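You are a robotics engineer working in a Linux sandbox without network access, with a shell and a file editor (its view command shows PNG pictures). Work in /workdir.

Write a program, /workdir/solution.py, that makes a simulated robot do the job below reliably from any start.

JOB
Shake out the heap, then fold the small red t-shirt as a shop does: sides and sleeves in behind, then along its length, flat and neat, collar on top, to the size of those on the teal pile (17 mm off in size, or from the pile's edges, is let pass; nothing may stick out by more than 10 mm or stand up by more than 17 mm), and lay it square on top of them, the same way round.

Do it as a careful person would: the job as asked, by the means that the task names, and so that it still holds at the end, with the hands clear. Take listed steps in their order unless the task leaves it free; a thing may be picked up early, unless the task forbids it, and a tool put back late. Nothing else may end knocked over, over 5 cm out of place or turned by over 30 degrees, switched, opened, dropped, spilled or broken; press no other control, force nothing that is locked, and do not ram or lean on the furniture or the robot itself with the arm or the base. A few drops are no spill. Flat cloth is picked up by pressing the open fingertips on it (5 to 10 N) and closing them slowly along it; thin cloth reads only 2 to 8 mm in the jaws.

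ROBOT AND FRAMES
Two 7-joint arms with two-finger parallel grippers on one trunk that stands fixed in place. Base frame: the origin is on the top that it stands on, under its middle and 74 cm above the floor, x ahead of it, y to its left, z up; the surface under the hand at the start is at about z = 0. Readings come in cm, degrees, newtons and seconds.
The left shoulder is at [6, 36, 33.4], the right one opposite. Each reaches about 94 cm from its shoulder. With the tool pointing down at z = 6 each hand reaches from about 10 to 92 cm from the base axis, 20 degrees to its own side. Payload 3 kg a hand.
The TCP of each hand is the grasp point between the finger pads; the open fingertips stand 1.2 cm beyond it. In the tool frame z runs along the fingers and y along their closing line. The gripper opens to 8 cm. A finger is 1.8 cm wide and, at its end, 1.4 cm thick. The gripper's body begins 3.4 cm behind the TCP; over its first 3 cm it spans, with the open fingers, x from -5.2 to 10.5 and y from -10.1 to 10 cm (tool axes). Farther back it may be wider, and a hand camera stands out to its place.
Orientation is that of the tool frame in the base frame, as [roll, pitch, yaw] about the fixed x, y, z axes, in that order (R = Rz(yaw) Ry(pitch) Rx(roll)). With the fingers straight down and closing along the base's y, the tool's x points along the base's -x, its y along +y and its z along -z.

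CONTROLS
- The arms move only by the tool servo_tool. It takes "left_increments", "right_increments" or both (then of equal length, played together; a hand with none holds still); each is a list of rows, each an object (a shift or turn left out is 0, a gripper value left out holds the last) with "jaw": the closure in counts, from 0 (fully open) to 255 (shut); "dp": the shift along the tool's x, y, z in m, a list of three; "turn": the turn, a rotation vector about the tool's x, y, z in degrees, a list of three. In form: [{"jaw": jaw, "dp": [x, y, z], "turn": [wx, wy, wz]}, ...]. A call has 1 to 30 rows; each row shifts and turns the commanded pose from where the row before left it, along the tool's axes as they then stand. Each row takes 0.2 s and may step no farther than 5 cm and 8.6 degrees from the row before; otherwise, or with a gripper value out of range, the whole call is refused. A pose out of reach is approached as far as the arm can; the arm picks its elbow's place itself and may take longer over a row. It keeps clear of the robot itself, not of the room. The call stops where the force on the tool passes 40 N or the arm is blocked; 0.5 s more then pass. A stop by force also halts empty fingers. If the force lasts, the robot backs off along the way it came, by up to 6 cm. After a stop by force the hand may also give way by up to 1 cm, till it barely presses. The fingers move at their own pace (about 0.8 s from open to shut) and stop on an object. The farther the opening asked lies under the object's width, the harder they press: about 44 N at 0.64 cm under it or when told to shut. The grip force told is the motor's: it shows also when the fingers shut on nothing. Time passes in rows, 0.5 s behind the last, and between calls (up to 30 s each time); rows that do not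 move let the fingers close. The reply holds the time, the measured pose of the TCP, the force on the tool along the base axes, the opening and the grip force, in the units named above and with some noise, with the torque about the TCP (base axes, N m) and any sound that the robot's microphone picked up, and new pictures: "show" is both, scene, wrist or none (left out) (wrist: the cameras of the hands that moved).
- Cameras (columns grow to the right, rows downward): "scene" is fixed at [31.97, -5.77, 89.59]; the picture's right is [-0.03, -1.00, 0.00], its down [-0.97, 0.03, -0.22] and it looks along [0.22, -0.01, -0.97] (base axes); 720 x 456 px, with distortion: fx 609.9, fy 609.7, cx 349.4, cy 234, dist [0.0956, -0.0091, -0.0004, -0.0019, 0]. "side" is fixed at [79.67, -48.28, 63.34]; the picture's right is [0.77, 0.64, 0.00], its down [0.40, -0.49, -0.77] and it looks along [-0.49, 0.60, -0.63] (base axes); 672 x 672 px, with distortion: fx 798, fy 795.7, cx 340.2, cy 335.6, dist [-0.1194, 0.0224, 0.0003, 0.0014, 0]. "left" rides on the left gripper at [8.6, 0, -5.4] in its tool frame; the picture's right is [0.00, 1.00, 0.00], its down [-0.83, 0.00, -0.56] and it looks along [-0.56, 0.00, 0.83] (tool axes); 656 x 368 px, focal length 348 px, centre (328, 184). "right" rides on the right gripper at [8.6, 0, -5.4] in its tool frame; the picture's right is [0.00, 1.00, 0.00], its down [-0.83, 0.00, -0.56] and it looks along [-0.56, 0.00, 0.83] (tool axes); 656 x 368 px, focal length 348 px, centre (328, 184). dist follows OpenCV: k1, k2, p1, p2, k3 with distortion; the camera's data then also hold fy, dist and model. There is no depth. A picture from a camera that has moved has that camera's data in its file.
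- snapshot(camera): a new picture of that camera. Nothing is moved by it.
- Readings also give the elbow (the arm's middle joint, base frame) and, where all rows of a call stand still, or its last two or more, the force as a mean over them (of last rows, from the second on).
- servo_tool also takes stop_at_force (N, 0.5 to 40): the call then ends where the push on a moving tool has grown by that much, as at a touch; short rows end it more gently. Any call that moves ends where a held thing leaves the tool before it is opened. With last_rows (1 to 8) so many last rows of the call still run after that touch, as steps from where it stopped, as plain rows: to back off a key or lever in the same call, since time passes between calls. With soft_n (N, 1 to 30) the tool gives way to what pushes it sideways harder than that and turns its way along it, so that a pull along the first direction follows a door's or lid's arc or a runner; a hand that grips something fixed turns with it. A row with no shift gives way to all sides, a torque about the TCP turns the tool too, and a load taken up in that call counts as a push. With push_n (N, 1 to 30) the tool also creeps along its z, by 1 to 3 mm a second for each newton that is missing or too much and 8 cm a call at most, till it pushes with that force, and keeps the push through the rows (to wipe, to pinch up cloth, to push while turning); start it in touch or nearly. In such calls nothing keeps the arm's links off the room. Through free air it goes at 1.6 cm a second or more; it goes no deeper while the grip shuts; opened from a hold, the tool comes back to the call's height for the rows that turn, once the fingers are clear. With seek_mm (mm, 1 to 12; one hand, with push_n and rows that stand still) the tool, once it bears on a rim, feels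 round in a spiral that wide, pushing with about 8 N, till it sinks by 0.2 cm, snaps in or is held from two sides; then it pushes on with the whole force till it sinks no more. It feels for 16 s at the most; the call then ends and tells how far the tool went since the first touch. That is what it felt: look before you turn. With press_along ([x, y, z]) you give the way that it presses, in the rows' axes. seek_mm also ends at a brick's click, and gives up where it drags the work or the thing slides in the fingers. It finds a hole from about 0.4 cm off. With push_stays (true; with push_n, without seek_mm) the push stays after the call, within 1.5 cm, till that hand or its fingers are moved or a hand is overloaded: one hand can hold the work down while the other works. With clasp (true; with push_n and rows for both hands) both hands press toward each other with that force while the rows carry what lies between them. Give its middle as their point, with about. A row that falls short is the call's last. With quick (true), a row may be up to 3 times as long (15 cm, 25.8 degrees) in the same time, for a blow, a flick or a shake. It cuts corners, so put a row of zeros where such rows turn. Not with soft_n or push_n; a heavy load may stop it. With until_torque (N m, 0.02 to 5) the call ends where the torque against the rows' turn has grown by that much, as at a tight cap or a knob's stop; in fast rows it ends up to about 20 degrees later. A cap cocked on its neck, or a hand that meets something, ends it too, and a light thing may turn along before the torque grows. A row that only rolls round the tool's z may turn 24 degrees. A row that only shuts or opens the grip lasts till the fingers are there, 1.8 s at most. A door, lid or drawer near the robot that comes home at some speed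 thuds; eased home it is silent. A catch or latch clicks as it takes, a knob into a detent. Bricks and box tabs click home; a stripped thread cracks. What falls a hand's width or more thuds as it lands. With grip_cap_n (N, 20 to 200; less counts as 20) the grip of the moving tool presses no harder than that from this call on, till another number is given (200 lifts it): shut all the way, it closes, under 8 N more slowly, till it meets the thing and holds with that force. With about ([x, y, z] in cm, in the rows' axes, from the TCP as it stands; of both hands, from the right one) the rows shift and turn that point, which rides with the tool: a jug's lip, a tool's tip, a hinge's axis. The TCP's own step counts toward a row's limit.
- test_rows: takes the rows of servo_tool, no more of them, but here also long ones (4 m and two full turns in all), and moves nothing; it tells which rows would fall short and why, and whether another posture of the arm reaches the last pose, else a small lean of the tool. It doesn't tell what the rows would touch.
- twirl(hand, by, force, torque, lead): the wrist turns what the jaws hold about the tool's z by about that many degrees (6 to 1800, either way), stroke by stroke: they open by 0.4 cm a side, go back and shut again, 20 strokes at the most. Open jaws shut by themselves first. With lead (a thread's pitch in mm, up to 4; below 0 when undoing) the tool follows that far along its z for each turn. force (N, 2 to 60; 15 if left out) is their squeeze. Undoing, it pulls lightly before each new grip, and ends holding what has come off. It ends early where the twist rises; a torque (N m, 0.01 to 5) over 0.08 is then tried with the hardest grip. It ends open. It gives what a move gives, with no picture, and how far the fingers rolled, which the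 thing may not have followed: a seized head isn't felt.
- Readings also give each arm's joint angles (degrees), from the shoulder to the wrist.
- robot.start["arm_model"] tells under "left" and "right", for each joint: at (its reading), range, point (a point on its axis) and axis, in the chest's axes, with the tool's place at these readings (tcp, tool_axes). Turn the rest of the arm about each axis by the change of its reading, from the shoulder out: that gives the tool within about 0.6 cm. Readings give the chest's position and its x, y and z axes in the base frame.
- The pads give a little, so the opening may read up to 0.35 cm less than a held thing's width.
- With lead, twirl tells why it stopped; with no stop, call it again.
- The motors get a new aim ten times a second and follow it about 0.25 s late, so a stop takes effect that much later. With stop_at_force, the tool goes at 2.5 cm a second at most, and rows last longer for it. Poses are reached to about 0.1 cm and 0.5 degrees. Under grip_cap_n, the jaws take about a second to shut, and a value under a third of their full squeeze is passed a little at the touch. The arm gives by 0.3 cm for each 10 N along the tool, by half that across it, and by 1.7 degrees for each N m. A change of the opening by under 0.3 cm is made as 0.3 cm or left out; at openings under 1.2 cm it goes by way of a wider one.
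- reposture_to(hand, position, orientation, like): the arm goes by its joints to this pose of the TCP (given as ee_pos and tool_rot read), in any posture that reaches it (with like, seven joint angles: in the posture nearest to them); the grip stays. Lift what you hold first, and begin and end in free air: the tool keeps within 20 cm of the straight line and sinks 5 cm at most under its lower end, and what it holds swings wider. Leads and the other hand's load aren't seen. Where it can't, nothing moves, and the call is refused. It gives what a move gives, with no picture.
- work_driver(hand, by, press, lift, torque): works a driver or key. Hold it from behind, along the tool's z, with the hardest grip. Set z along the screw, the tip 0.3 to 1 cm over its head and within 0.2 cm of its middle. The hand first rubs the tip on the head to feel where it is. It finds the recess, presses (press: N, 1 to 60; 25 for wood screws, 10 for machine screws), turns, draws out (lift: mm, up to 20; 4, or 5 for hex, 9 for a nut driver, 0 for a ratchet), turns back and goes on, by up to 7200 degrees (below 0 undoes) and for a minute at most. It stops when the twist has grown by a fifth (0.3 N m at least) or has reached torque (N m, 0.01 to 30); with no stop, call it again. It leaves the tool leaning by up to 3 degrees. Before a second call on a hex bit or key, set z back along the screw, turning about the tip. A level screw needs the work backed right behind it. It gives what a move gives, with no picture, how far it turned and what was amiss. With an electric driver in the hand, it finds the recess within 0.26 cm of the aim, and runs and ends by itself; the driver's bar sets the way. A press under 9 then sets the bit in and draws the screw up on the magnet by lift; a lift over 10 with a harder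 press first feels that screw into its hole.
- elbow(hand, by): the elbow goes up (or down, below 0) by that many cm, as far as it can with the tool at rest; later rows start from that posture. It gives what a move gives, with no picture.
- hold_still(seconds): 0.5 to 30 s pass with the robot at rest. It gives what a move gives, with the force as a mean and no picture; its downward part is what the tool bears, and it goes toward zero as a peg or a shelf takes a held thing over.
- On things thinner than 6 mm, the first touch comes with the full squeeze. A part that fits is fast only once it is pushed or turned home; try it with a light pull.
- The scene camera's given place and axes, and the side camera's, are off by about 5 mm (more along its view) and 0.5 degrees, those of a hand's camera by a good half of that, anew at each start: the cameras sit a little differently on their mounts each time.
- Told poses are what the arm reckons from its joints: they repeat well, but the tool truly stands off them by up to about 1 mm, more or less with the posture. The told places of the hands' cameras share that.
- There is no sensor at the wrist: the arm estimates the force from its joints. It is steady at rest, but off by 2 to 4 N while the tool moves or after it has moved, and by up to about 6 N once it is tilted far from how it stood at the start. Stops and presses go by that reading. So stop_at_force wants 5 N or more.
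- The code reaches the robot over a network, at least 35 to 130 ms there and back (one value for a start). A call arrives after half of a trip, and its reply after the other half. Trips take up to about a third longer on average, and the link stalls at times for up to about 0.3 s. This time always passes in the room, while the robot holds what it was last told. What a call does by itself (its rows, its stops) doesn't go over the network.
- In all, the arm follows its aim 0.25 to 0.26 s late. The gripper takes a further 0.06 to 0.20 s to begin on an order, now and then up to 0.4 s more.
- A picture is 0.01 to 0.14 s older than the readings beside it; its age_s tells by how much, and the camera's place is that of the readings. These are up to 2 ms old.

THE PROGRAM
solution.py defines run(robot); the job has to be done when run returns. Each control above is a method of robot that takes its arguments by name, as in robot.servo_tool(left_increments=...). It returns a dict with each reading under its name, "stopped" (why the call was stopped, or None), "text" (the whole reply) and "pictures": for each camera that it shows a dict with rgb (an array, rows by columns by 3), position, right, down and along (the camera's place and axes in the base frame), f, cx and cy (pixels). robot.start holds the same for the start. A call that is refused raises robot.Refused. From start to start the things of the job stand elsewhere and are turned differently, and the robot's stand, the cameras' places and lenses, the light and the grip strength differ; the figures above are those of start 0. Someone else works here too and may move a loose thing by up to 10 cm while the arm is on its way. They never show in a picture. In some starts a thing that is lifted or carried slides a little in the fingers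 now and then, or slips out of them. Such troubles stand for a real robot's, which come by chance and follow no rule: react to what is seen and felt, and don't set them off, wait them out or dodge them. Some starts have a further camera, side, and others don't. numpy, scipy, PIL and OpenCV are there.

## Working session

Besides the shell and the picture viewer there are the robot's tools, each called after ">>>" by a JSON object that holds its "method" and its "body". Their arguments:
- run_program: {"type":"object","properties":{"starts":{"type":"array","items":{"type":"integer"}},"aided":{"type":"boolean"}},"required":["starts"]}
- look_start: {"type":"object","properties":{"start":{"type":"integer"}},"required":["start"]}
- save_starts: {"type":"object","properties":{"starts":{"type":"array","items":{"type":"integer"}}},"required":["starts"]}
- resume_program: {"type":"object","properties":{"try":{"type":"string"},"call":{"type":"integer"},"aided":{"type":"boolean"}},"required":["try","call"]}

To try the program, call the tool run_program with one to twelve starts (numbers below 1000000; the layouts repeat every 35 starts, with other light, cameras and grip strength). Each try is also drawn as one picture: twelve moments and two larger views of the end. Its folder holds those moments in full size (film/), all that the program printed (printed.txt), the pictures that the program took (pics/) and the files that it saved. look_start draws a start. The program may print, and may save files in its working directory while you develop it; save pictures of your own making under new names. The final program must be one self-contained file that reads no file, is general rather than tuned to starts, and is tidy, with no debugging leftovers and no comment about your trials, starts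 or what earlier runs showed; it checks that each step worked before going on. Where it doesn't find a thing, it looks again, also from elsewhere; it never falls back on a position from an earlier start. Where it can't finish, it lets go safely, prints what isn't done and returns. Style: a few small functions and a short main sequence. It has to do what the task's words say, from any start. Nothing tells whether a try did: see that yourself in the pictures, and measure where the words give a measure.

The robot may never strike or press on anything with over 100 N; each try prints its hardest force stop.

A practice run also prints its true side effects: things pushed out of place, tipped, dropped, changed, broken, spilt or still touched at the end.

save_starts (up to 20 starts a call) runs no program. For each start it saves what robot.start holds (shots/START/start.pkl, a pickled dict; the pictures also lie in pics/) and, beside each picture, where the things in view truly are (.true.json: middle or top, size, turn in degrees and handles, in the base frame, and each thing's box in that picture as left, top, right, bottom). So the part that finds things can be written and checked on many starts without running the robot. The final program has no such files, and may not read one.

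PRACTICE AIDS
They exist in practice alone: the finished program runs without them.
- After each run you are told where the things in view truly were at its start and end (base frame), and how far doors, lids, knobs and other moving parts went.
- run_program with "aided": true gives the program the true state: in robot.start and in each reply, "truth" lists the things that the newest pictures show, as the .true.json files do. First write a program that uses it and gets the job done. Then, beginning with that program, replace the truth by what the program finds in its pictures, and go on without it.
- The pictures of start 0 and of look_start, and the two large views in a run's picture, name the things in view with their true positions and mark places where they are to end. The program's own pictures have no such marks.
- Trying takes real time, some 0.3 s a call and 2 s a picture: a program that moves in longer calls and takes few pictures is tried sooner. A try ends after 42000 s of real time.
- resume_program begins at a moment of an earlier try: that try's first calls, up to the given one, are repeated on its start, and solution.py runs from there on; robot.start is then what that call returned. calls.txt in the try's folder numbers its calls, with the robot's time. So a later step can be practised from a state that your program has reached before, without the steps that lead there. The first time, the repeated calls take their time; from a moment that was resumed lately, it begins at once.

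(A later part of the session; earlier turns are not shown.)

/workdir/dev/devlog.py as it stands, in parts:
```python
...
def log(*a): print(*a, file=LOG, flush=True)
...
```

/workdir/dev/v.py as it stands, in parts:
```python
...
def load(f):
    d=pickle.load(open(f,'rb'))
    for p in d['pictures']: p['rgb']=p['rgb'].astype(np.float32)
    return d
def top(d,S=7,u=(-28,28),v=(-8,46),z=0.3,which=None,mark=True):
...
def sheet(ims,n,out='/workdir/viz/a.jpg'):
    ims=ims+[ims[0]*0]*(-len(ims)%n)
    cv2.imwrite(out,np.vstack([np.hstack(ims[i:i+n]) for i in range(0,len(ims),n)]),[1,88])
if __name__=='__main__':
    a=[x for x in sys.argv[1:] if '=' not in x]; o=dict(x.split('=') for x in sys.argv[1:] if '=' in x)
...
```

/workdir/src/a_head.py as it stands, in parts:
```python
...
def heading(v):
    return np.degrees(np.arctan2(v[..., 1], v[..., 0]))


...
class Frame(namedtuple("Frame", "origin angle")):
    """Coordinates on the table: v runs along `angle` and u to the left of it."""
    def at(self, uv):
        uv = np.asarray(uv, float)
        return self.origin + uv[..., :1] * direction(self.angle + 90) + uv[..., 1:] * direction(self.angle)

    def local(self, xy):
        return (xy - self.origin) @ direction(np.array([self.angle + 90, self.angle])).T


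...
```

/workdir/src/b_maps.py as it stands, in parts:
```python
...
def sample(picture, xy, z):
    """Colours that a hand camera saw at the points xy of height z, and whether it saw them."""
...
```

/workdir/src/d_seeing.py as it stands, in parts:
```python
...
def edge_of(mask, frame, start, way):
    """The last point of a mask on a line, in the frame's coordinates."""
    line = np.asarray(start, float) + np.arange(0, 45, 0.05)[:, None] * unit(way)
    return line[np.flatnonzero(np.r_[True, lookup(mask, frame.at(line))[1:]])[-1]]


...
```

View /workdir/viz/a.jpg

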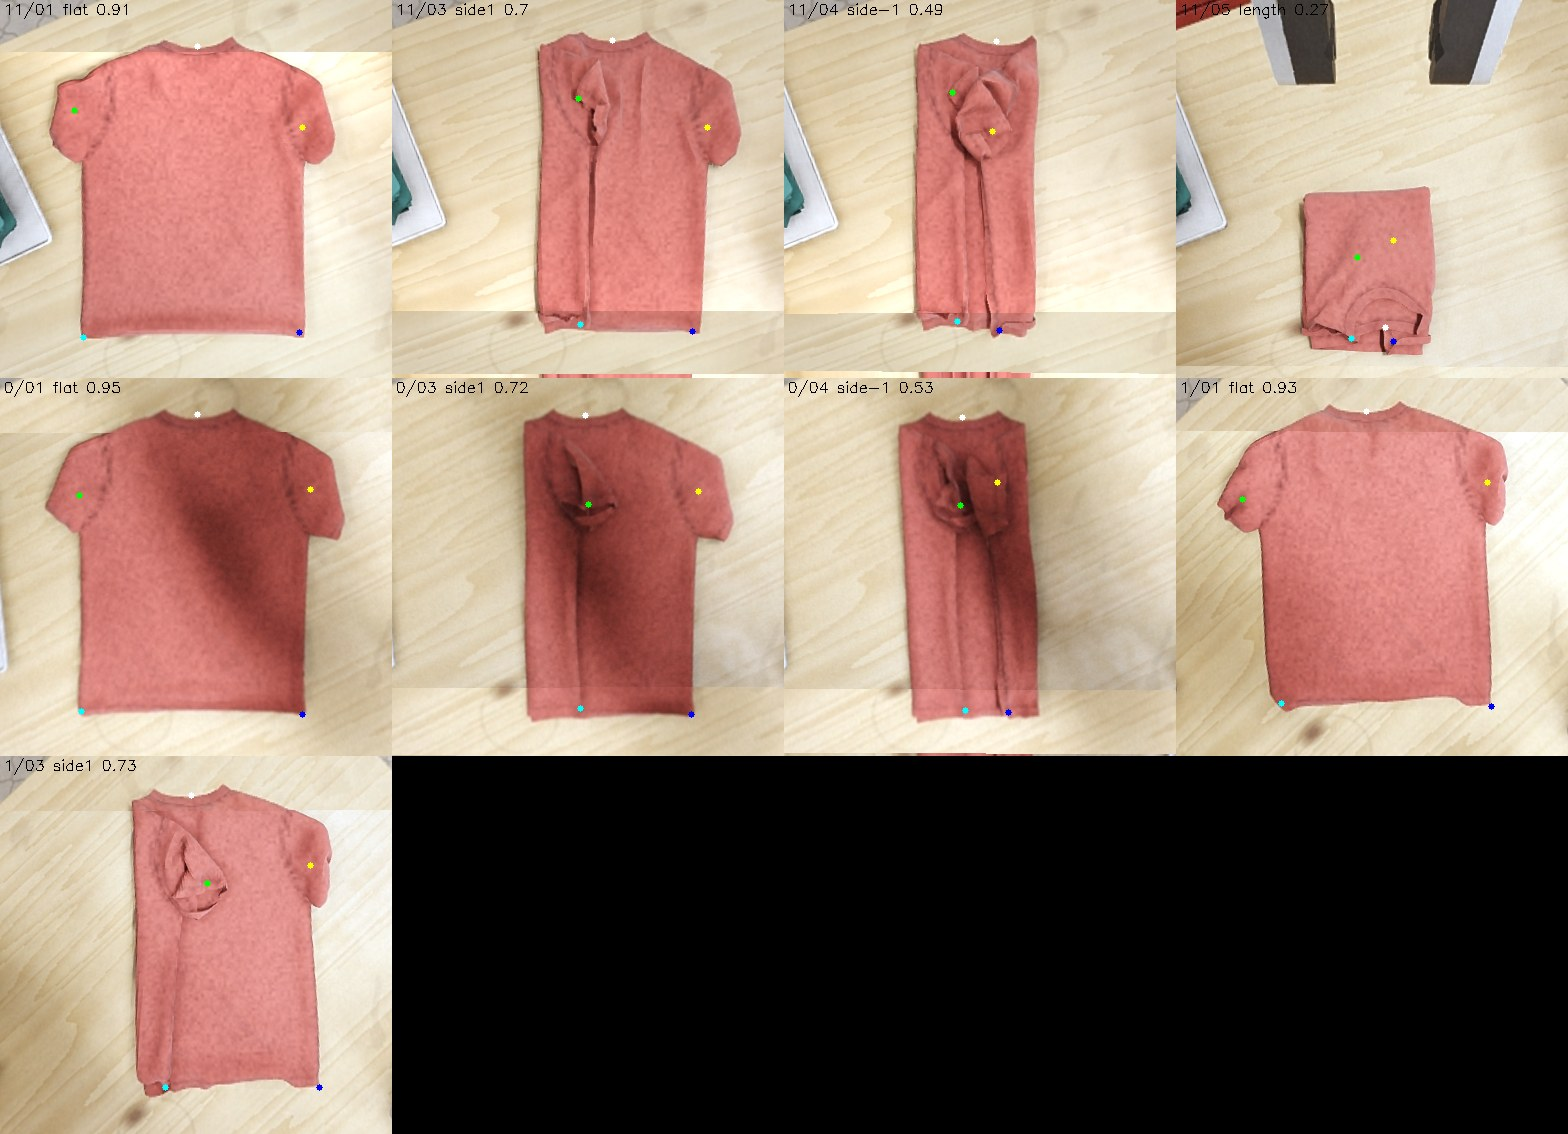

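```bash
cd /workdir; cat > /tmp/z.py <<'EOF'
exec(open('/workdir/dev/v.py').read().split("if __name__")[0])
d=load('runs/012_start11/look05.pkl'); ims=[top(d,18,(-14,14),(-6,22),0.8,w,False) for w in (0,1)]
d=load('runs/012_start11/look04.pkl'); ims+=[top(d,18,(-14,14),(16,44),0.8,0,False)]
for s in (11,0,1):
    d=load(f'runs/012_start{s}/look02.pkl'); ims+=[top(d,18,(-14,14),(20,48),0.3,0,False)]
sheet(ims,3)
EOF
python /tmp/z.py; grep -v "^#" runs/012_start11/log.txt | cut -c1-330 | head -32; grep "^#" runs/012_start11/log.txt | sed -n '20,70p' | cut -c1-200; grep "^#" runs/012_start8/log.txt | sed -n '19,30p' | cut -c1-230
```

```text
PARAMS {'bite': np.float64(1.6), 'arch': np.float64(0.4), 'sbite': np.float64(2.2), 'tbite': np.float64(3.5)}
PILE 4.2 Box(frame=Frame(origin=array([57.95, 28.09]), angle=np.float64(177.5)), width=np.float64(18.455472204142733), length=np.float64(22.089136224481127))
PLAN 60.950279712677 (Frame(origin=array([22.5,  5. ]), angle=np.float64(-30.0)), np.float64(2.2672728147425887)) (Frame(origin=array([ 42.5, -32.5]), angle=np.float64(100.0)), np.float64(0.7000134827508357)) (Frame(origin=array([ 30., -25.]), angle=np.float64(60.0)), np.float64(2.412489790319533)) (Frame(origin=array([ 52.5, -1
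HALF 20.15137519107203
LOOK 0 tips call 31 {'name': 'small red t-shirt', 'centre': [47.9, -10.2, 0.6], 'corners': [[27.1, -14.0, 1.2], [45.1, -32.4, 0.2], [63.7, 5.3, 1.0], [46.6, 10.3, 0.7]], 'top_z': 2.3, 'own_corners': [[27.4, -13.7, 0.2], [46.6, 10.3, 0.7], [62.5, 5.6, 0.2], [37.4, -32.2, 0.4]], 'lies_open': 0.6, 'neck': [39.8, -6.6, 0.6]}
HEM Frame(origin=array([37.02, -2.7 ]), angle=np.float64(-38.37145105815569)) 30.357032312151162 1.328663197874662
PICKS [ 2.03 -1.81]
HALF 14.832582700633367 0 0
LOOK 1 flat call 43 {'name': 'small red t-shirt', 'centre': [39.9, -4.4, 0.5], 'corners': [[12.9, -7.0, 0.7], [44.1, -26.9, 0.5], [61.4, 5.2, 1.5], [28.6, 20.0, 0.4]], 'top_z': 2.4, 'own_corners': [[13.8, -7.0, 0.2], [28.6, 20.0, 0.4], [57.4, 4.9, 0.1], [39.0, -22.1, 0.1]], 'lies_open': 0.91, 'neck': [56.5, -14.8, 0.2]}
FRAME Frame(origin=array([21.18,  4.85]), angle=np.float64(-26.074509887197845))
LOOK 2 neck call 48 {'name': 'small red t-shirt', 'centre': [39.9, -4.4, 0.5], 'corners': [[12.9, -7.0, 0.7], [44.1, -26.9, 0.5], [61.4, 5.2, 1.5], [28.6, 20.0, 0.4]], 'top_z': 2.4, 'own_corners': [[13.8, -7.0, 0.2], [28.6, 20.0, 0.4], [57.4, 4.9, 0.1], [39.0, -22.1, 0.1]], 'lies_open': 0.91, 'neck': [56.5, -14.8, 0.2]}
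GRIPS [[15.5   1.15]
 [17.15 29.25]]
LOOK 3 side1 call 58 {'name': 'small red t-shirt', 'centre': [38.0, -8.2, 0.6], 'corners': [[12.5, -8.4, 0.7], [43.6, -27.8, 0.5], [59.6, -6.6, 0.7], [22.6, 11.2, 1.3]], 'top_z': 3.9, 'own_corners': [[13.4, -8.0, 0.2], [21.4, 6.0, 1.8], [50.5, -8.0, 2.7], [38.6, -22.7, 0.1]], 'lies_open': 0.7, 'neck': [55.8, -16.0, 0.2]}
GRIPS [[-14.45   0.2 ]
 [-18.78  27.55]]
LOOK 4 side-1 call 68 {'name': 'small red t-shirt', 'centre': [40.2, -3.7, 0.8], 'corners': [[16.0, 0.1, 0.2], [54.7, -19.8, 0.8], [60.7, -5.1, 0.8], [23.6, 12.8, 1.3]], 'top_z': 5.2, 'own_corners': [[18.9, 2.8, 1.6], [22.6, 7.7, 1.9], [52.4, -6.0, 2.2], [44.9, -8.7, 2.5]], 'lies_open': 0.49, 'neck': [56.2, -14.9, 0.2]}
ENDS [[ 7.  39.9]
 [-7.  40.7]] 41.11797069249656
LOOK 5 length call 76 {'name': 'small red t-shirt', 'centre': [29.1, 1.7, 1.5], 'corners': [[14.3, 0.4, 0.2], [33.9, -9.4, 2.9], [41.0, 5.5, 1.6], [21.8, 13.9, 1.1]], 'top_z': 3.9, 'own_corners': [[17.3, 3.4, 2.0], [20.4, 8.5, 1.9], [30.4, 2.7, 0.9], [30.3, -3.0, 1.6]], 'lies_open': 0.27, 'neck': [19.6, 3.4, 1.7]}
BOX Box(frame=Frame(origin=array([27.92,  2.14]), angle=np.float64(-26.574509887197845)), width=np.float64(18.80416269763221), length=np.float64(22.470671595996382))
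TRANSFER [ 1.96 -6.19] [  2.13 -22.51]
TROUBLE the cloth is not in the fingers clock: 240.2
left_ee_pos: [41.32, 3.77, 28.68]
left_tool_rot: [-180.0, 11.8, 63.5]
left_force: [0.2, 1.2, 1.9]
left_ft_torque: [-0.27, 0.14, -0.07]
left_finger_gap: 0.0
left_grasp_force: 27.9
left_joint angles: [52.7, -10.1, -13.3, 137.9, 12.1, 49.9, -84.6]
left_elbow: [8.9, 35.3, 65.9]
right_ee_pos: [34.71, -9.48, 28.59]
#34 real 45 clk 87.7 l [55.3, 0.6, 39.7, -128.3, -0.1, 0.1] F[0.2, -1.8, 3.0] g0.5 r [38.0, -21.0, 39.8, 51.7, -10.0, -0.1] F[-1.3, 0.0, -1.0] g0.42 None [] 9
#35 real 18 clk 89.5 l [64.5, -3.2, 46.9, -120.1, 9.7, 0.2] F[-0.1, 0.4, 0.6] g0.5 r [50.7, -27.3, 47.0, 59.9, -0.1, -0.2] F[0.4, -0.7, 0.7] g0.42 None [] 5
#36 real 19 clk 91.1 l [65.2, -2.1, 47.0, -120.1, 9.7, 0.1] F[-1.4, -3.0, 0.2] g0.5 r [50.0, -28.5, 47.0, 59.9, 0.0, -0.1] F[1.5, 1.6, 0.2] g0.42 stopped in row 5 (left hand): the force on the tool ch
#37 real 20 clk 92.6 l [68.6, -4.5, 48.7, -120.1, 10.2, -0.1] F[1.4, -2.2, 0.9] g0.5 r [54.5, -30.7, 49.0, 59.9, -0.1, -0.2] F[-0.2, 0.6, -0.4] g0.42 None ['quick'] 8
#38 real 68 clk 98.1 l [31.2, 17.1, 0.7, -120.0, 0.1, 0.0] F[1.2, -2.1, 0.6] g0.5 r [16.3, -8.5, 0.7, 60.2, -10.0, 0.0] F[0.3, -0.5, 1.9] g0.42 None [] 22
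#39 real 40 clk 103.9 l [27.9, 19.1, 9.6, -119.8, -0.3, 0.1] F[-0.1, -1.0, -0.7] g2.44 r [13.0, -6.7, 9.7, 60.2, -9.8, 0.1] F[-0.3, 0.6, -1.1] g2.44 None [] 9
#40 real 5 clk 110.9 l [38.3, 63.0, 32.1, -45.3, 0.4, -0.1] F[0.4, -0.3, 1.4] g2.44 r [48.1, -9.7, 44.8, 150.0, 6.7, -4.1] F[0.4, -1.4, 1.4] g2.44 None [] 30
#42 real 4 clk 117.5 l [38.2, 62.9, 32.1, -45.0, 0.2, 0.1] F[1.8, 0.9, 1.2] g2.44 r [31.6, -0.3, 44.9, -30.1, -6.8, 4.2] F[0.8, -0.4, 0.4] g2.44 None [] 29
#44 real 2 clk 120.0 l [38.1, 63.1, 32.0, -44.9, -0.1, -0.3] F[1.1, -1.1, 0.1] g2.44 r [51.7, -10.1, 22.7, -26.1, -10.0, 4.9] F[-0.8, -0.8, 2.8] g2.44 None [] 8
#46 real 4 clk 126.8 l [38.1, 63.1, 32.0, -44.9, -0.1, 0.1] F[1.2, -0.5, -0.2] g2.44 r [53.5, -10.9, 30.1, 145.8, 9.1, -4.5] F[1.0, 0.2, 0.1] g2.44 None [] 30
#47 real 1 clk 128.0 l [38.2, 63.0, 32.0, -44.9, -0.1, 0.1] F[1.5, -0.1, -0.1] g2.44 r [53.6, -11.0, 22.8, 153.8, 9.9, -4.8] F[0.9, -1.4, 1.2] g2.44 None [] 3
#49 real 4 clk 134.8 l [56.1, 9.2, 18.4, -203.9, -13.3, 12.9] F[2.0, 0.2, 1.0] g3.25 r [29.4, 19.5, 18.1, -23.8, 12.6, 12.6] F[-0.1, -2.2, -0.5] g3.22 None [] 30
#50 real 7 clk 136.8 l [55.7, 8.9, 1.0, -206.2, -14.1, 13.9] F[1.0, -1.2, 3.4] g3.25 r [29.7, 19.6, 1.0, -26.0, 0.0, -0.2] F[1.2, -1.3, 0.8] g3.22 None [] 6
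#51 real 34 clk 139.8 l [55.0, 7.5, 0.8, -206.3, -13.8, 14.0] F[2.0, 0.6, 6.8] g0.45 r [29.1, 18.3, 0.4, -25.8, 0.2, -0.2] F[-0.2, 1.7, 5.4] g0.22 None ['push_n'] 12
#52 real 51 clk 143.5 l [48.2, -6.6, 1.0, -205.9, -9.9, -0.0] F[0.2, 1.1, 9.7] g0.31 r [23.6, 7.2, 0.7, -25.9, -0.3, 0.1] F[1.1, 1.2, 5.7] g0.22 None [] 15
#53 real 22 clk 145.9 l [46.4, -10.0, 9.6, -205.8, -10.0, 0.2] F[1.5, -0.5, 1.0] g2.41 r [21.9, 3.7, 9.6, -26.0, -0.1, 0.3] F[-0.4, -1.2, 1.0] g2.38 None [] 9
#54 real 6 clk 153.3 l [43.8, 57.7, 31.7, -58.1, -0.8, -0.0] F[-1.3, 0.5, 2.3] g2.41 r [27.2, 0.1, 43.7, -26.3, -6.5, 2.9] F[0.3, -1.2, 0.9] g2.38 None [] 30
#55 real 1 clk 154.5 l [38.1, 63.0, 32.0, -44.9, -0.1, -0.1] F[0.3, -0.4, 1.5] g2.41 r [30.7, 0.2, 44.9, -26.1, -7.1, 3.5] F[-0.6, -0.4, -0.1] g2.38 None [] 2
#57 real 4 clk 161.8 l [38.1, 63.0, 32.0, -45.1, -0.2, 0.1] F[1.4, 1.7, 1.3] g2.41 r [47.6, -8.1, 44.8, 154.1, 6.9, -3.6] F[-0.2, -1.3, 0.7] g2.38 None [] 29
#59 real 4 clk 168.7 l [44.7, -15.5, 20.3, -182.4, -17.1, -0.2] F[0.0, 0.2, 1.6] g3.22 r [11.9, -6.5, 21.9, 0.4, -27.6, -0.5] F[0.5, -0.5, -0.3] g3.19 None [] 30
#60 real 6 clk 171.9 l [37.1, -25.6, 1.1, -206.1, -19.7, 0.2] F[0.6, -1.5, 3.6] g3.22 r [14.4, -9.5, 1.0, -26.0, -9.8, 0.2] F[0.2, -1.2, 1.6] g3.19 None [] 12
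#61 real 29 clk 174.9 l [37.6, -24.2, 0.9, -205.9, -19.9, -0.3] F[0.1, -2.7, 7.9] g0.22 r [15.0, -8.1, 0.6, -26.0, -9.8, 0.2] F[1.0, -1.3, 2.5] g0.25 None ['push_n'] 12
#62 real 34 clk 179.0 l [45.9, -7.2, 1.0, -206.4, -0.0, 0.2] F[-2.0, -2.5, 8.5] g0.22 r [19.4, 0.9, 0.7, -26.3, 0.1, -0.0] F[-0.7, -2.0, 3.2] g0.25 None [] 17
#63 real 30 clk 181.4 l [47.6, -3.7, 9.7, -206.3, 0.1, 0.0] F[-0.7, -1.2, 2.4] g2.41 r [21.1, 4.2, 9.6, -26.3, 0.1, 0.0] F[-0.1, 0.8, -0.1] g2.44 None [] 9
#64 real 4 clk 188.2 l [40.1, 60.3, 32.3, -51.5, -0.2, 0.3] F[1.4, -1.5, 2.0] g2.41 r [28.8, 0.2, 44.3, -25.9, -7.0, 3.4] F[-0.1, -0.4, 1.8] g2.44 None [] 30
#65 real 1 clk 189.1 l [38.2, 63.0, 32.0, -45.4, 0.3, -0.3] F[-0.4, -1.7, 2.1] g2.41 r [30.7, 0.2, 44.9, -25.9, -7.0, 3.4] F[-1.3, 0.0, -0.1] g2.44 None [] 1
#67 real 4 clk 195.4 l [38.3, 63.0, 32.0, -45.0, -0.2, 0.2] F[1.4, -0.1, 2.7] g2.41 r [47.6, -8.2, 44.8, 153.8, 6.9, -3.6] F[-0.2, -1.4, 0.8] g2.44 None [] 28
#69 real 7 clk 200.7 l [59.6, -6.2, 1.1, -116.2, -5.1, -10.9] F[-2.2, -1.7, 0.3] g3.19 r [54.1, -19.0, 1.0, 63.8, 5.3, 10.9] F[1.2, -1.4, 1.2] g3.25 None [] 21
#70 real 25 clk 203.7 l [58.2, -5.8, 0.6, -116.0, -4.6, -10.9] F[2.0, -2.8, 7.9] g0.22 r [52.8, -18.2, 0.5, 64.0, 5.4, 11.1] F[1.1, -1.9, 6.2] g0.17 None ['push_n'] 12
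#71 real 50 clk 210.0 l [25.5, 10.6, 1.3, -115.9, -5.4, -10.7] F[-1.8, -1.4, 4.6] g0.22 r [18.7, -1.7, 1.1, 63.9, 5.2, 10.7] F[1.1, -1.5, 1.9] g0.17 None [] 28
#72 real 26 clk 213.4 l [22.0, 12.3, 10.2, -115.9, -5.7, -11.0] F[-0.4, -0.3, 0.0] g2.41 r [15.3, 0.0, 10.0, 63.9, 5.3, 10.6] F[0.0, -1.5, -0.6] g2.41 None [] 9
#73 real 4 clk 220.2 l [23.6, 3.7, 32.8, -26.3, -7.2, 3.9] F[1.0, -0.7, 2.7] g2.41 r [47.3, -43.3, 32.0, 44.9, -0.2, -0.2] F[0.1, -0.2, 0.6] g2.41 None [] 30
#75 real 4 clk 226.8 l [33.2, -1.0, 32.8, -206.1, 7.2, -3.7] F[-1.0, -1.9, 1.3] g2.41 r [47.3, -43.3, 32.0, 44.9, 0.4, 0.1] F[1.1, -0.2, 0.8] g2.41 None [] 29
#77 real 10 clk 233.8 l [22.4, 12.8, 1.6, -116.6, -10.5, -1.9] F[0.5, 0.9, 2.2] g4.48 r [16.1, 0.2, 1.7, 63.4, 5.1, 10.6] F[-1.1, 0.0, 1.8] g4.51 None [] 21
#78 real 28 clk 236.8 l [24.3, 11.8, 1.1, -116.8, -10.4, -1.7] F[-0.6, 1.0, 5.8] g0.0 r [18.1, -0.6, 0.9, 63.4, 5.1, 10.5] F[-2.3, -1.0, 4.9] g0.0 None ['push_n'] 12
#79 real 10 clk 240.2 l [41.2, 3.6, 27.5, -116.5, -5.3, -10.6] F[0.2, 1.2, 1.9] g0.0 r [34.8, -9.2, 27.4, 63.4, 5.4, 11.2] F[1.4, -0.6, 0.9] g0.0 None [] 14
#33 real 24 clk 85.3 l [38.3, 8.0, 0.4, -120.2, 5.0, 8.3] F[-1.3, -0.8, -0.2] g2.18 r [23.7, -16.7, 0.4, 59.5, -4.9, -8.7] F[-0.9, 0.4, 2.7] g3.04 stopped in row 6 (right hand): the force on the tool passed  ['push_n'] 12
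#34 real 18 clk 88.6 l [48.3, 2.2, 39.9, -120.2, 0.0, 0.4] F[-1.0, -0.4, -0.4] g2.15 r [34.1, -22.5, 39.9, 60.2, -20.3, 0.3] F[-1.3, 1.3, -2.2] g3.08 None [] 10
#35 real 1 clk 90.6 l [62.2, -5.4, 47.1, -120.1, 9.9, -0.4] F[-0.5, 0.9, 0.2] g2.15 r [48.0, -30.2, 47.0, 60.0, -0.3, -0.3] F[-1.0, 1.1, -1.0] g3.08 None [] 6
#36 real 2 clk 92.6 l [63.5, -3.1, 46.9, -120.1, 10.0, -0.0] F[-1.6, 0.2, -0.3] g2.15 r [46.7, -32.2, 46.9, 59.9, 0.2, -0.0] F[0.4, 1.9, -2.2] g3.08 None ['stop_at_force'] 6
#37 real 1 clk 94.3 l [67.3, -5.8, 48.8, -120.1, 9.9, -0.0] F[-0.7, 1.0, -0.8] g2.15 r [51.2, -34.4, 48.9, 59.9, 0.1, 0.0] F[-0.8, 1.4, -2.7] g3.08 None ['quick'] 8
#38 real 4 clk 100.1 l [29.5, 15.9, 0.6, -120.1, 0.0, -0.1] F[-1.2, 0.9, 0.0] g2.15 r [13.1, -12.5, 0.5, 60.1, -13.6, -14.4] F[0.1, 1.5, 0.4] g3.08 None [] 24
#39 real 4 clk 106.0 l [26.3, 17.7, 9.6, -119.9, 0.1, 0.2] F[-2.4, -1.1, 0.1] g2.46 r [10.0, -10.5, 9.5, 60.1, -13.8, -14.0] F[-0.5, 2.3, -2.8] g2.42 None [] 9
#40 real 1 clk 107.5 l [26.5, 17.8, 11.8, -120.1, 1.5, 1.7] F[-0.9, 0.2, -1.6] g2.46 r [10.0, -10.5, 13.9, 59.8, -17.1, -11.2] F[-1.4, 0.9, -2.4] g2.42 None [] 30
```

View /workdir/viz/a.jpg

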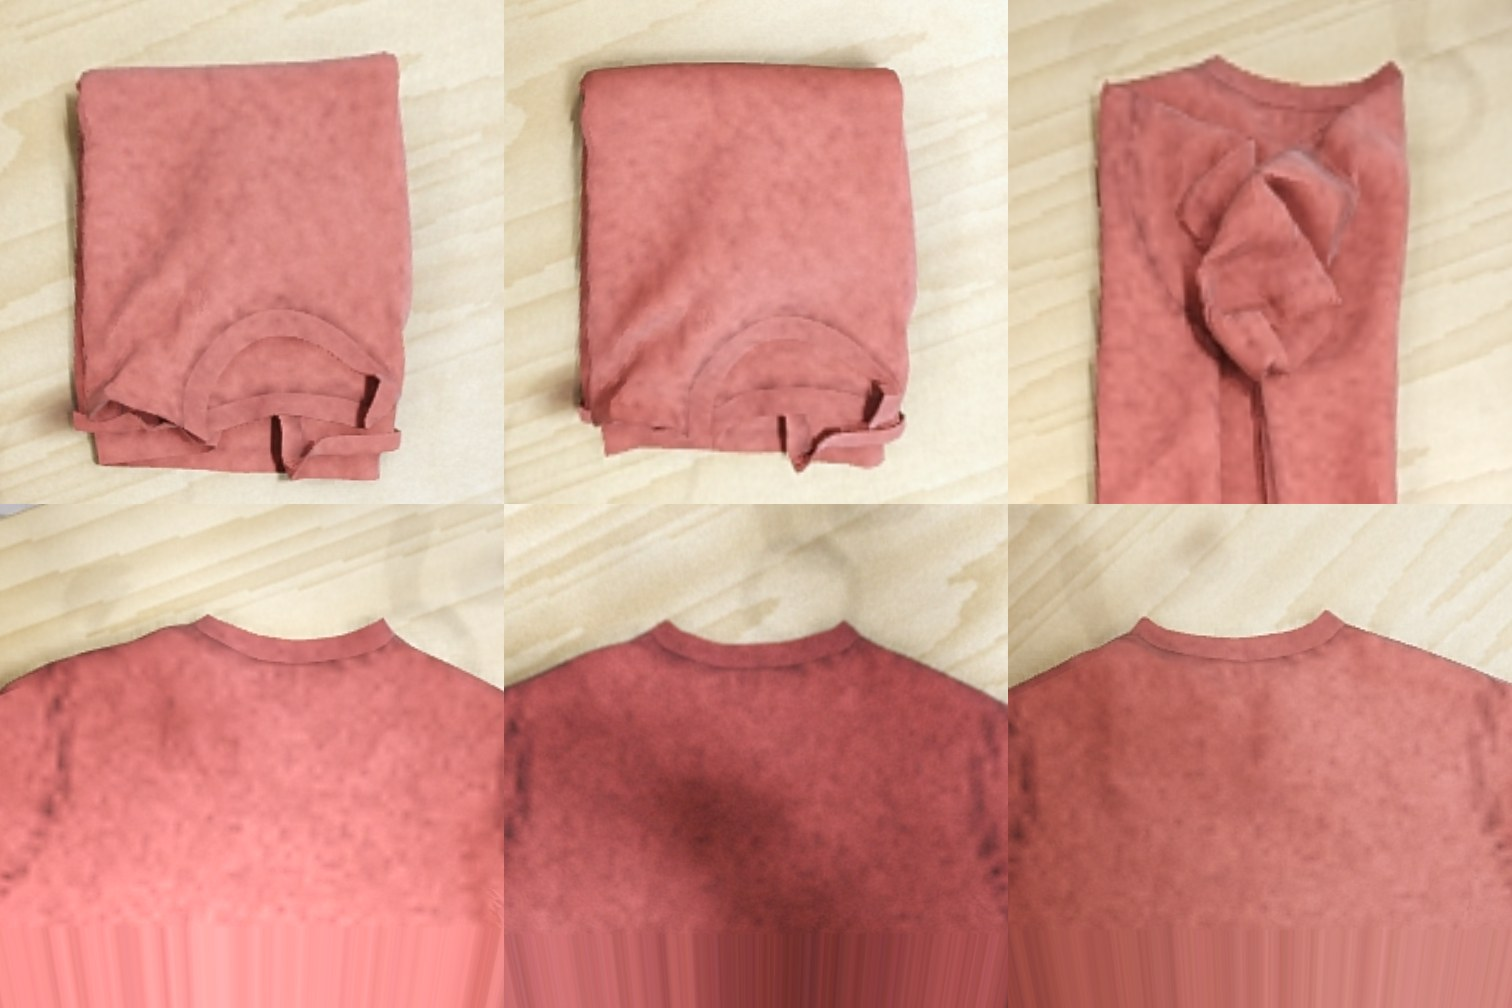

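```bash
cd /workdir; cat > dev/h.py <<'EOF'
"""h.py RUN start/look ... : stereo height maps"""
exec(open('/workdir/dev/v.py').read().split("if __name__")[0])
def relief(pictures,xy,heights,win=9):
    sc=[]
    for z in heights:
        g=[]
        for p in pictures:
            c,seen=sample(p,xy,z); a=np.log(c.sum(-1)); a=cv2.GaussianBlur(a,(0,0),0.8)-cv2.GaussianBlur(a,(0,0),4); g.append(a)
        B=lambda x:cv2.GaussianBlur(x,(0,0),win/2)
        sc.append(B(g[0]*g[1])/np.sqrt(B(g[0]**2)*B(g[1]**2)+1e-10))
    sc=np.array(sc); return heights[sc.argmax(0)],sc.max(0)
def hmap(d,S,u,v,z0,z1=5):
    fr=Frame(*d['frame']); uv=np.stack(np.meshgrid(np.arange(u[1],u[0],-1/S),np.arange(v[1],v[0],-1/S)),-1)
    h,q=relief(d['pictures'][:2],fr.at(uv),np.arange(z0-1.5,z0+z1,0.08))
    im=cv2.applyColorMap(np.clip((h-z0+0.5)/5*255,0,255).astype(np.uint8),cv2.COLORMAP_TURBO); im[q<0.4]=128
    for y in range(14,h.shape[0],28):
        for x in range(4,h.shape[1]-20,34):
            if q[y,x+10]>0.4: cv2.putText(im,'%.1f'%(h[y,x+10]-z0),(x,y+4),0,0.35,(0,0,0),1)
    return im
if __name__=='__main__':
    a=[x for x in sys.argv[1:] if '=' not in x]; o=dict(x.split('=') for x in sys.argv[1:] if '=' in x); ims=[]
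    for s in a[1:]:
        st,k=s.split('/'); d=load(f'/workdir/runs/{a[0]}_start{st}/look{int(k):02d}.pkl'); u,v=eval(o.get('u','(-14,14)')),eval(o.get('v','(-6,24)')); z0=float(o.get('z',0))
        ims+=[top(d,12,u,v,z0+1,0,False),hmap(d,12,u,v,z0)]
    sheet(ims,int(o.get('n',4)))
EOF
python dev/h.py 012 11/5 && cp viz/a.jpg viz/b.jpg; python dev/h.py 012 11/4 0/4 v='(-4,44)'; python -c "
import cv2,numpy as np
a,b=cv2.imread('/workdir/viz/a.jpg'),cv2.imread('/workdir/viz/b.jpg'); cv2.imwrite('/workdir/viz/a.jpg',np.vstack([a,b]))"
```

```text
(no output)
```

View /workdir/viz/a.jpg

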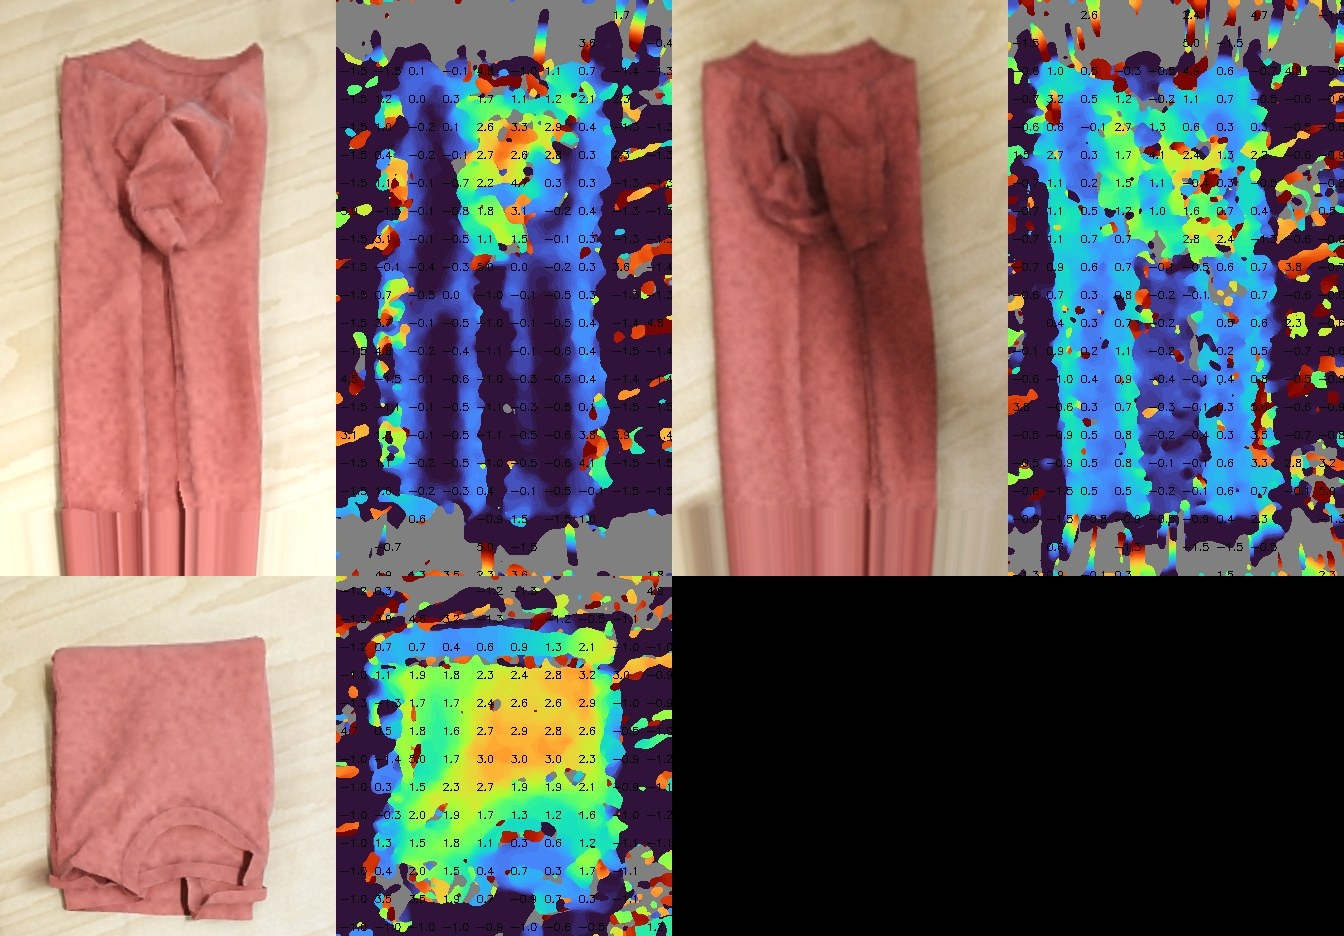

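```bash
cd /workdir; cat > /tmp/z.py <<'EOF'
exec(open('/workdir/dev/v.py').read().split("if __name__")[0])
ims=[]
for s in (11,0,1):
    d=load(f'runs/012_start{s}/look01.pkl'); ims+=[top(d,12,(-21,21),(-5,7),0.3,1,False)]
for s in (11,0,1):
    d=load(f'runs/012_start{s}/look03.pkl'); ims+=[top(d,12,(-21,21),(-5,7),0.3,1,False)]
for s in (11,0,1):
    d=load(f'runs/012_start{s}/look02.pkl'); im=top(d,10.5,(-24,24),(19,46.5),0.3,1,False); ims+=[im[:144],im[144:288]]
ims=ims[:6]+ims[6::2]+ims[7::2]
sheet(ims,3)
EOF
python /tmp/z.py; ls runs/012_start11/film; python - <<'EOF'
import json
for x in json.load(open('/workdir/shots/0/pics/000_scene.true.json')): print(x)
EOF
```

```text
00_0s.png
01_16s.png
02_48s.png
03_62s.png
04_82s.png
05_104s.png
06_118s.png
07_143s.png
08_162s.png
09_181s.png
10_227s.png
11_240s.png
time_s
things
```

View /workdir/viz/a.jpg

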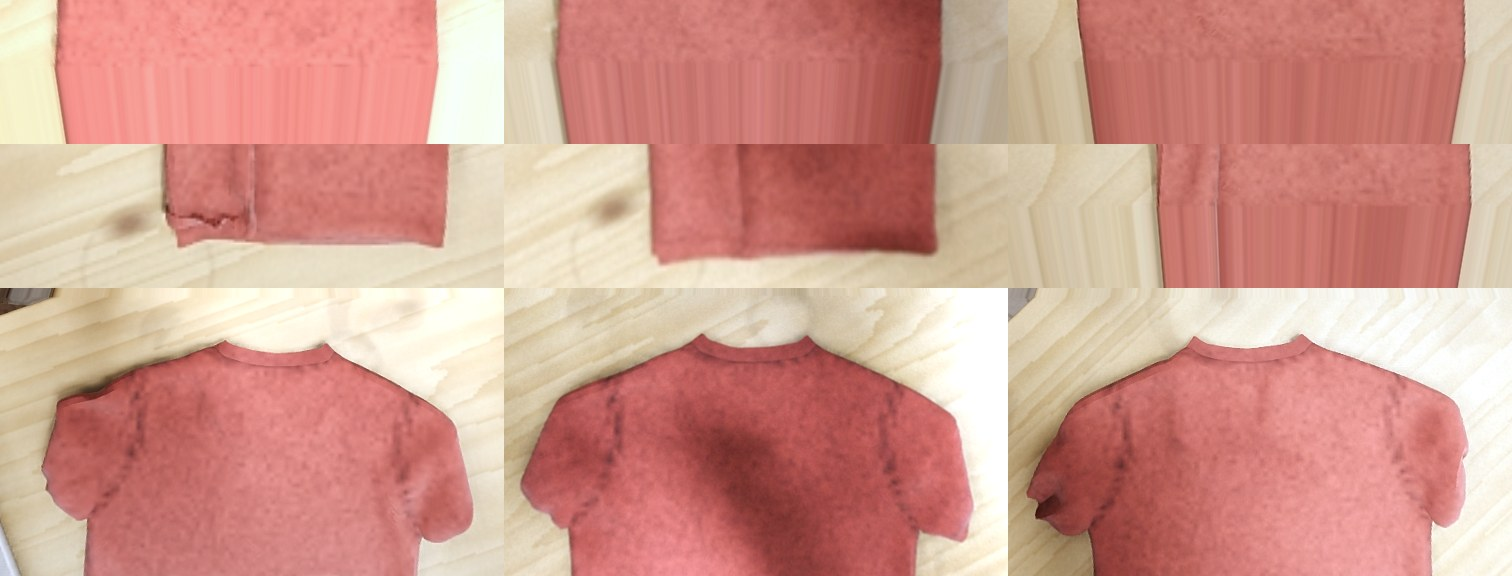

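View /workdir/runs/012_start11/film.png

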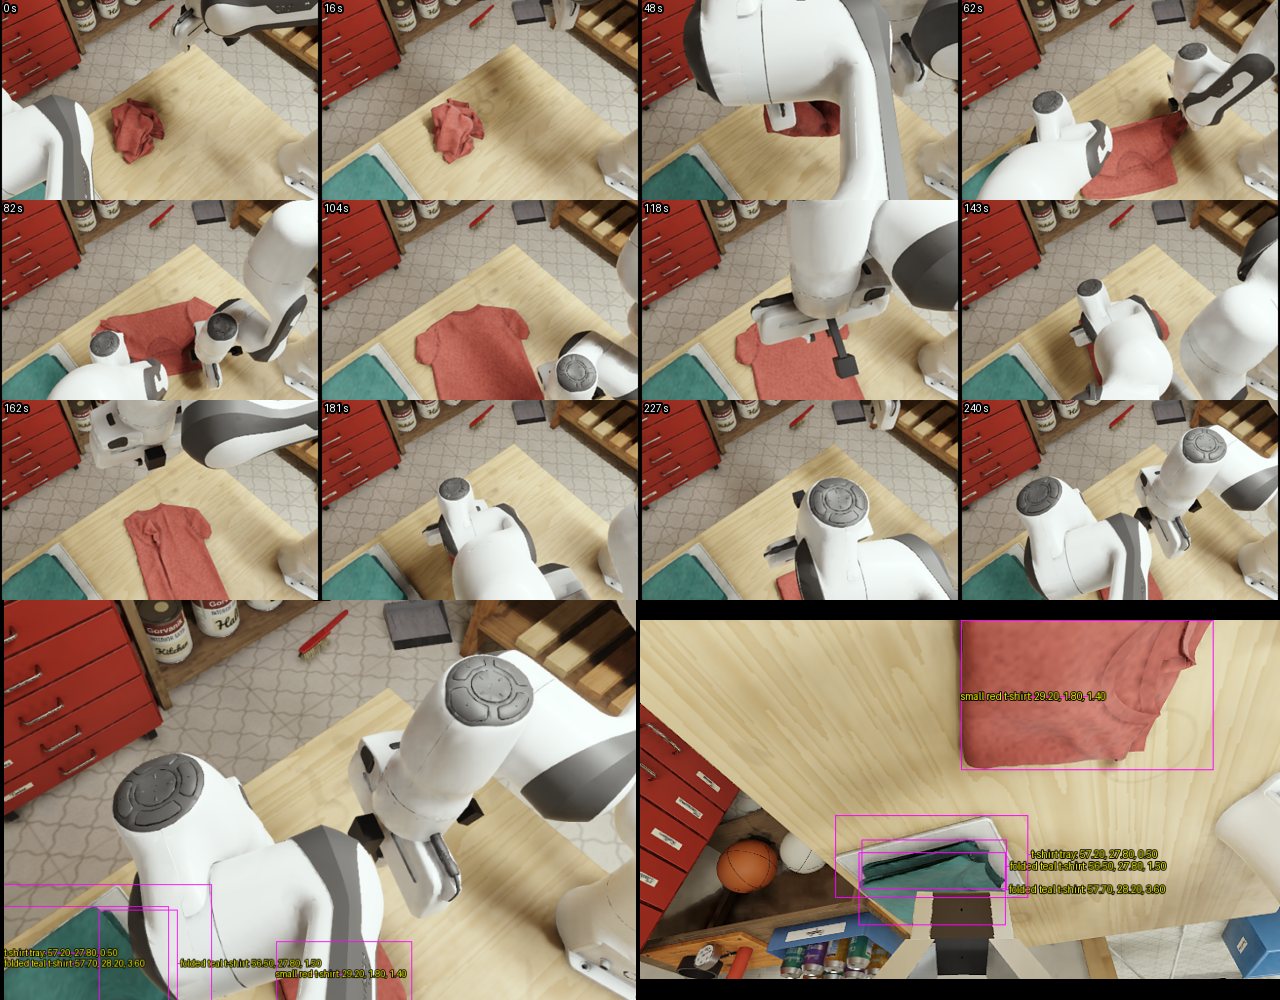

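```bash
cd /workdir; cat > /tmp/z.py <<'EOF'
exec(open('/workdir/dev/v.py').read().split("if __name__")[0])
for s in (11,0,1):
    d=load(f'runs/012_start{s}/look01.pkl'); t=d['truth']; m=d['mask']; c=np.array(t['own_corners'])[:,:2]
    o=(c[0]+c[1])/2; fr=Frame(o,heading(np.array(t['neck'][:2])-o))
    print(s,fr.local(c).ravel(),fr.local(np.array(t['neck'][:2])))
    for sd in (1,-1):
        print(' u(v)',np.array([sd*edge_of(m,fr,(0,v),(sd,0))[0] for v in (1,3,8,13,18,21,23,25,27,29,31,33,35,37)]))
        print(' v(u)',np.array([edge_of(m,fr,(sd*u,20),(0,1))[1] for u in (0,2,4,4.5,5,5.5,6,7,8,10,12,14,16)]), np.array([edge_of(m,fr,(sd*u,20),(0,-1))[1] for u in (0,5,10,13,14)]))
import json
print([ (x['name'],x.get('size')) for x in json.load(open('/workdir/shots/0/pics/000_scene.true.json'))['things']])
EOF
python /tmp/z.py
```

```text
11 [-15.4   0.6  15.4  -0.6  17.3  31.8 -15.3  30. ] [ 0.  41.2]
 u(v) [16.  15.8 15.8 15.8 16.  16.2 16.2 18.1 20.5 20.8 20.4 19.9 20.  15.5]
 v(u) [41.  41.2 41.9 41.9 41.9 41.6 41.3 41.2 40.8 39.9 39.1 38.4 36.7] [ 0.4  0.2 -0.3 -0.5 -0.6]
 u(v) [16.  16.  15.8 15.5 15.5 15.4 15.5 17.6 19.4 19.6 19.4 18.6 18.1 16.9]
 v(u) [41.  41.2 42.2 42.5 42.6 42.  41.5 41.  40.9 40.  39.3 38.5 37.7] [0.4 0.6 0.5 0.5 0.4]
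0 [-15.8   0.1  15.8  -0.1  16.6  30.8 -16.4  32.2] [-0.  42.6]
 u(v) [16.3 16.4 16.1 16.1 16.2 16.3 16.4 16.5 19.1 21.2 20.6 20.  19.2 18.1]
 v(u) [42.2 42.2 42.8 43.  43.2 42.9 42.5 42.2 41.8 41.1 40.1 39.4 38.4] [ 0.5  0.3  0.1 -0.2 -0.2]
 u(v) [16.1 15.9 15.8 15.9 16.  16.  16.2 16.1 21.  21.  20.5 20.  19.7 18.9]
 v(u) [42.2 42.3 43.  43.2 43.5 43.2 42.8 42.2 42.  41.2 40.3 39.2 38.4] [0.5 0.4 0.4 0.3 0.2]
1 [-15.   -1.2  15.    1.2  18.5  30.6 -16.5  30.7] [-0.  42.1]
 u(v) [15.3 16.5 16.8 16.5 16.6 16.4 16.3 16.4 19.9 21.3 21.6 20.7 19.4 18.1]
 v(u) [41.9 42.  42.5 42.8 43.2 43.2 42.7 42.4 42.2 41.4 40.4 39.9 39.1] [0.6 0.8 0.6 0.5 0.2]
 u(v) [14.8 15.1 15.3 15.6 15.5 15.6 15.6 17.4 18.2 18.8 18.9 19.3 19.1 17.8]
 v(u) [41.9 42.  42.7 43.  43.  42.5 42.4 42.  41.5 40.5 39.7 38.8 37.9] [ 0.6  0.8  0.3 -0.8 -0.7]
[('small red t-shirt', None), ('folded teal t-shirt', [18.9, 22.9, 2.1]), ('folded teal t-shirt', [18.9, 22.9, 2.1]), ('t-shirt tray', [24.0, 27.0, 0.9])]
```

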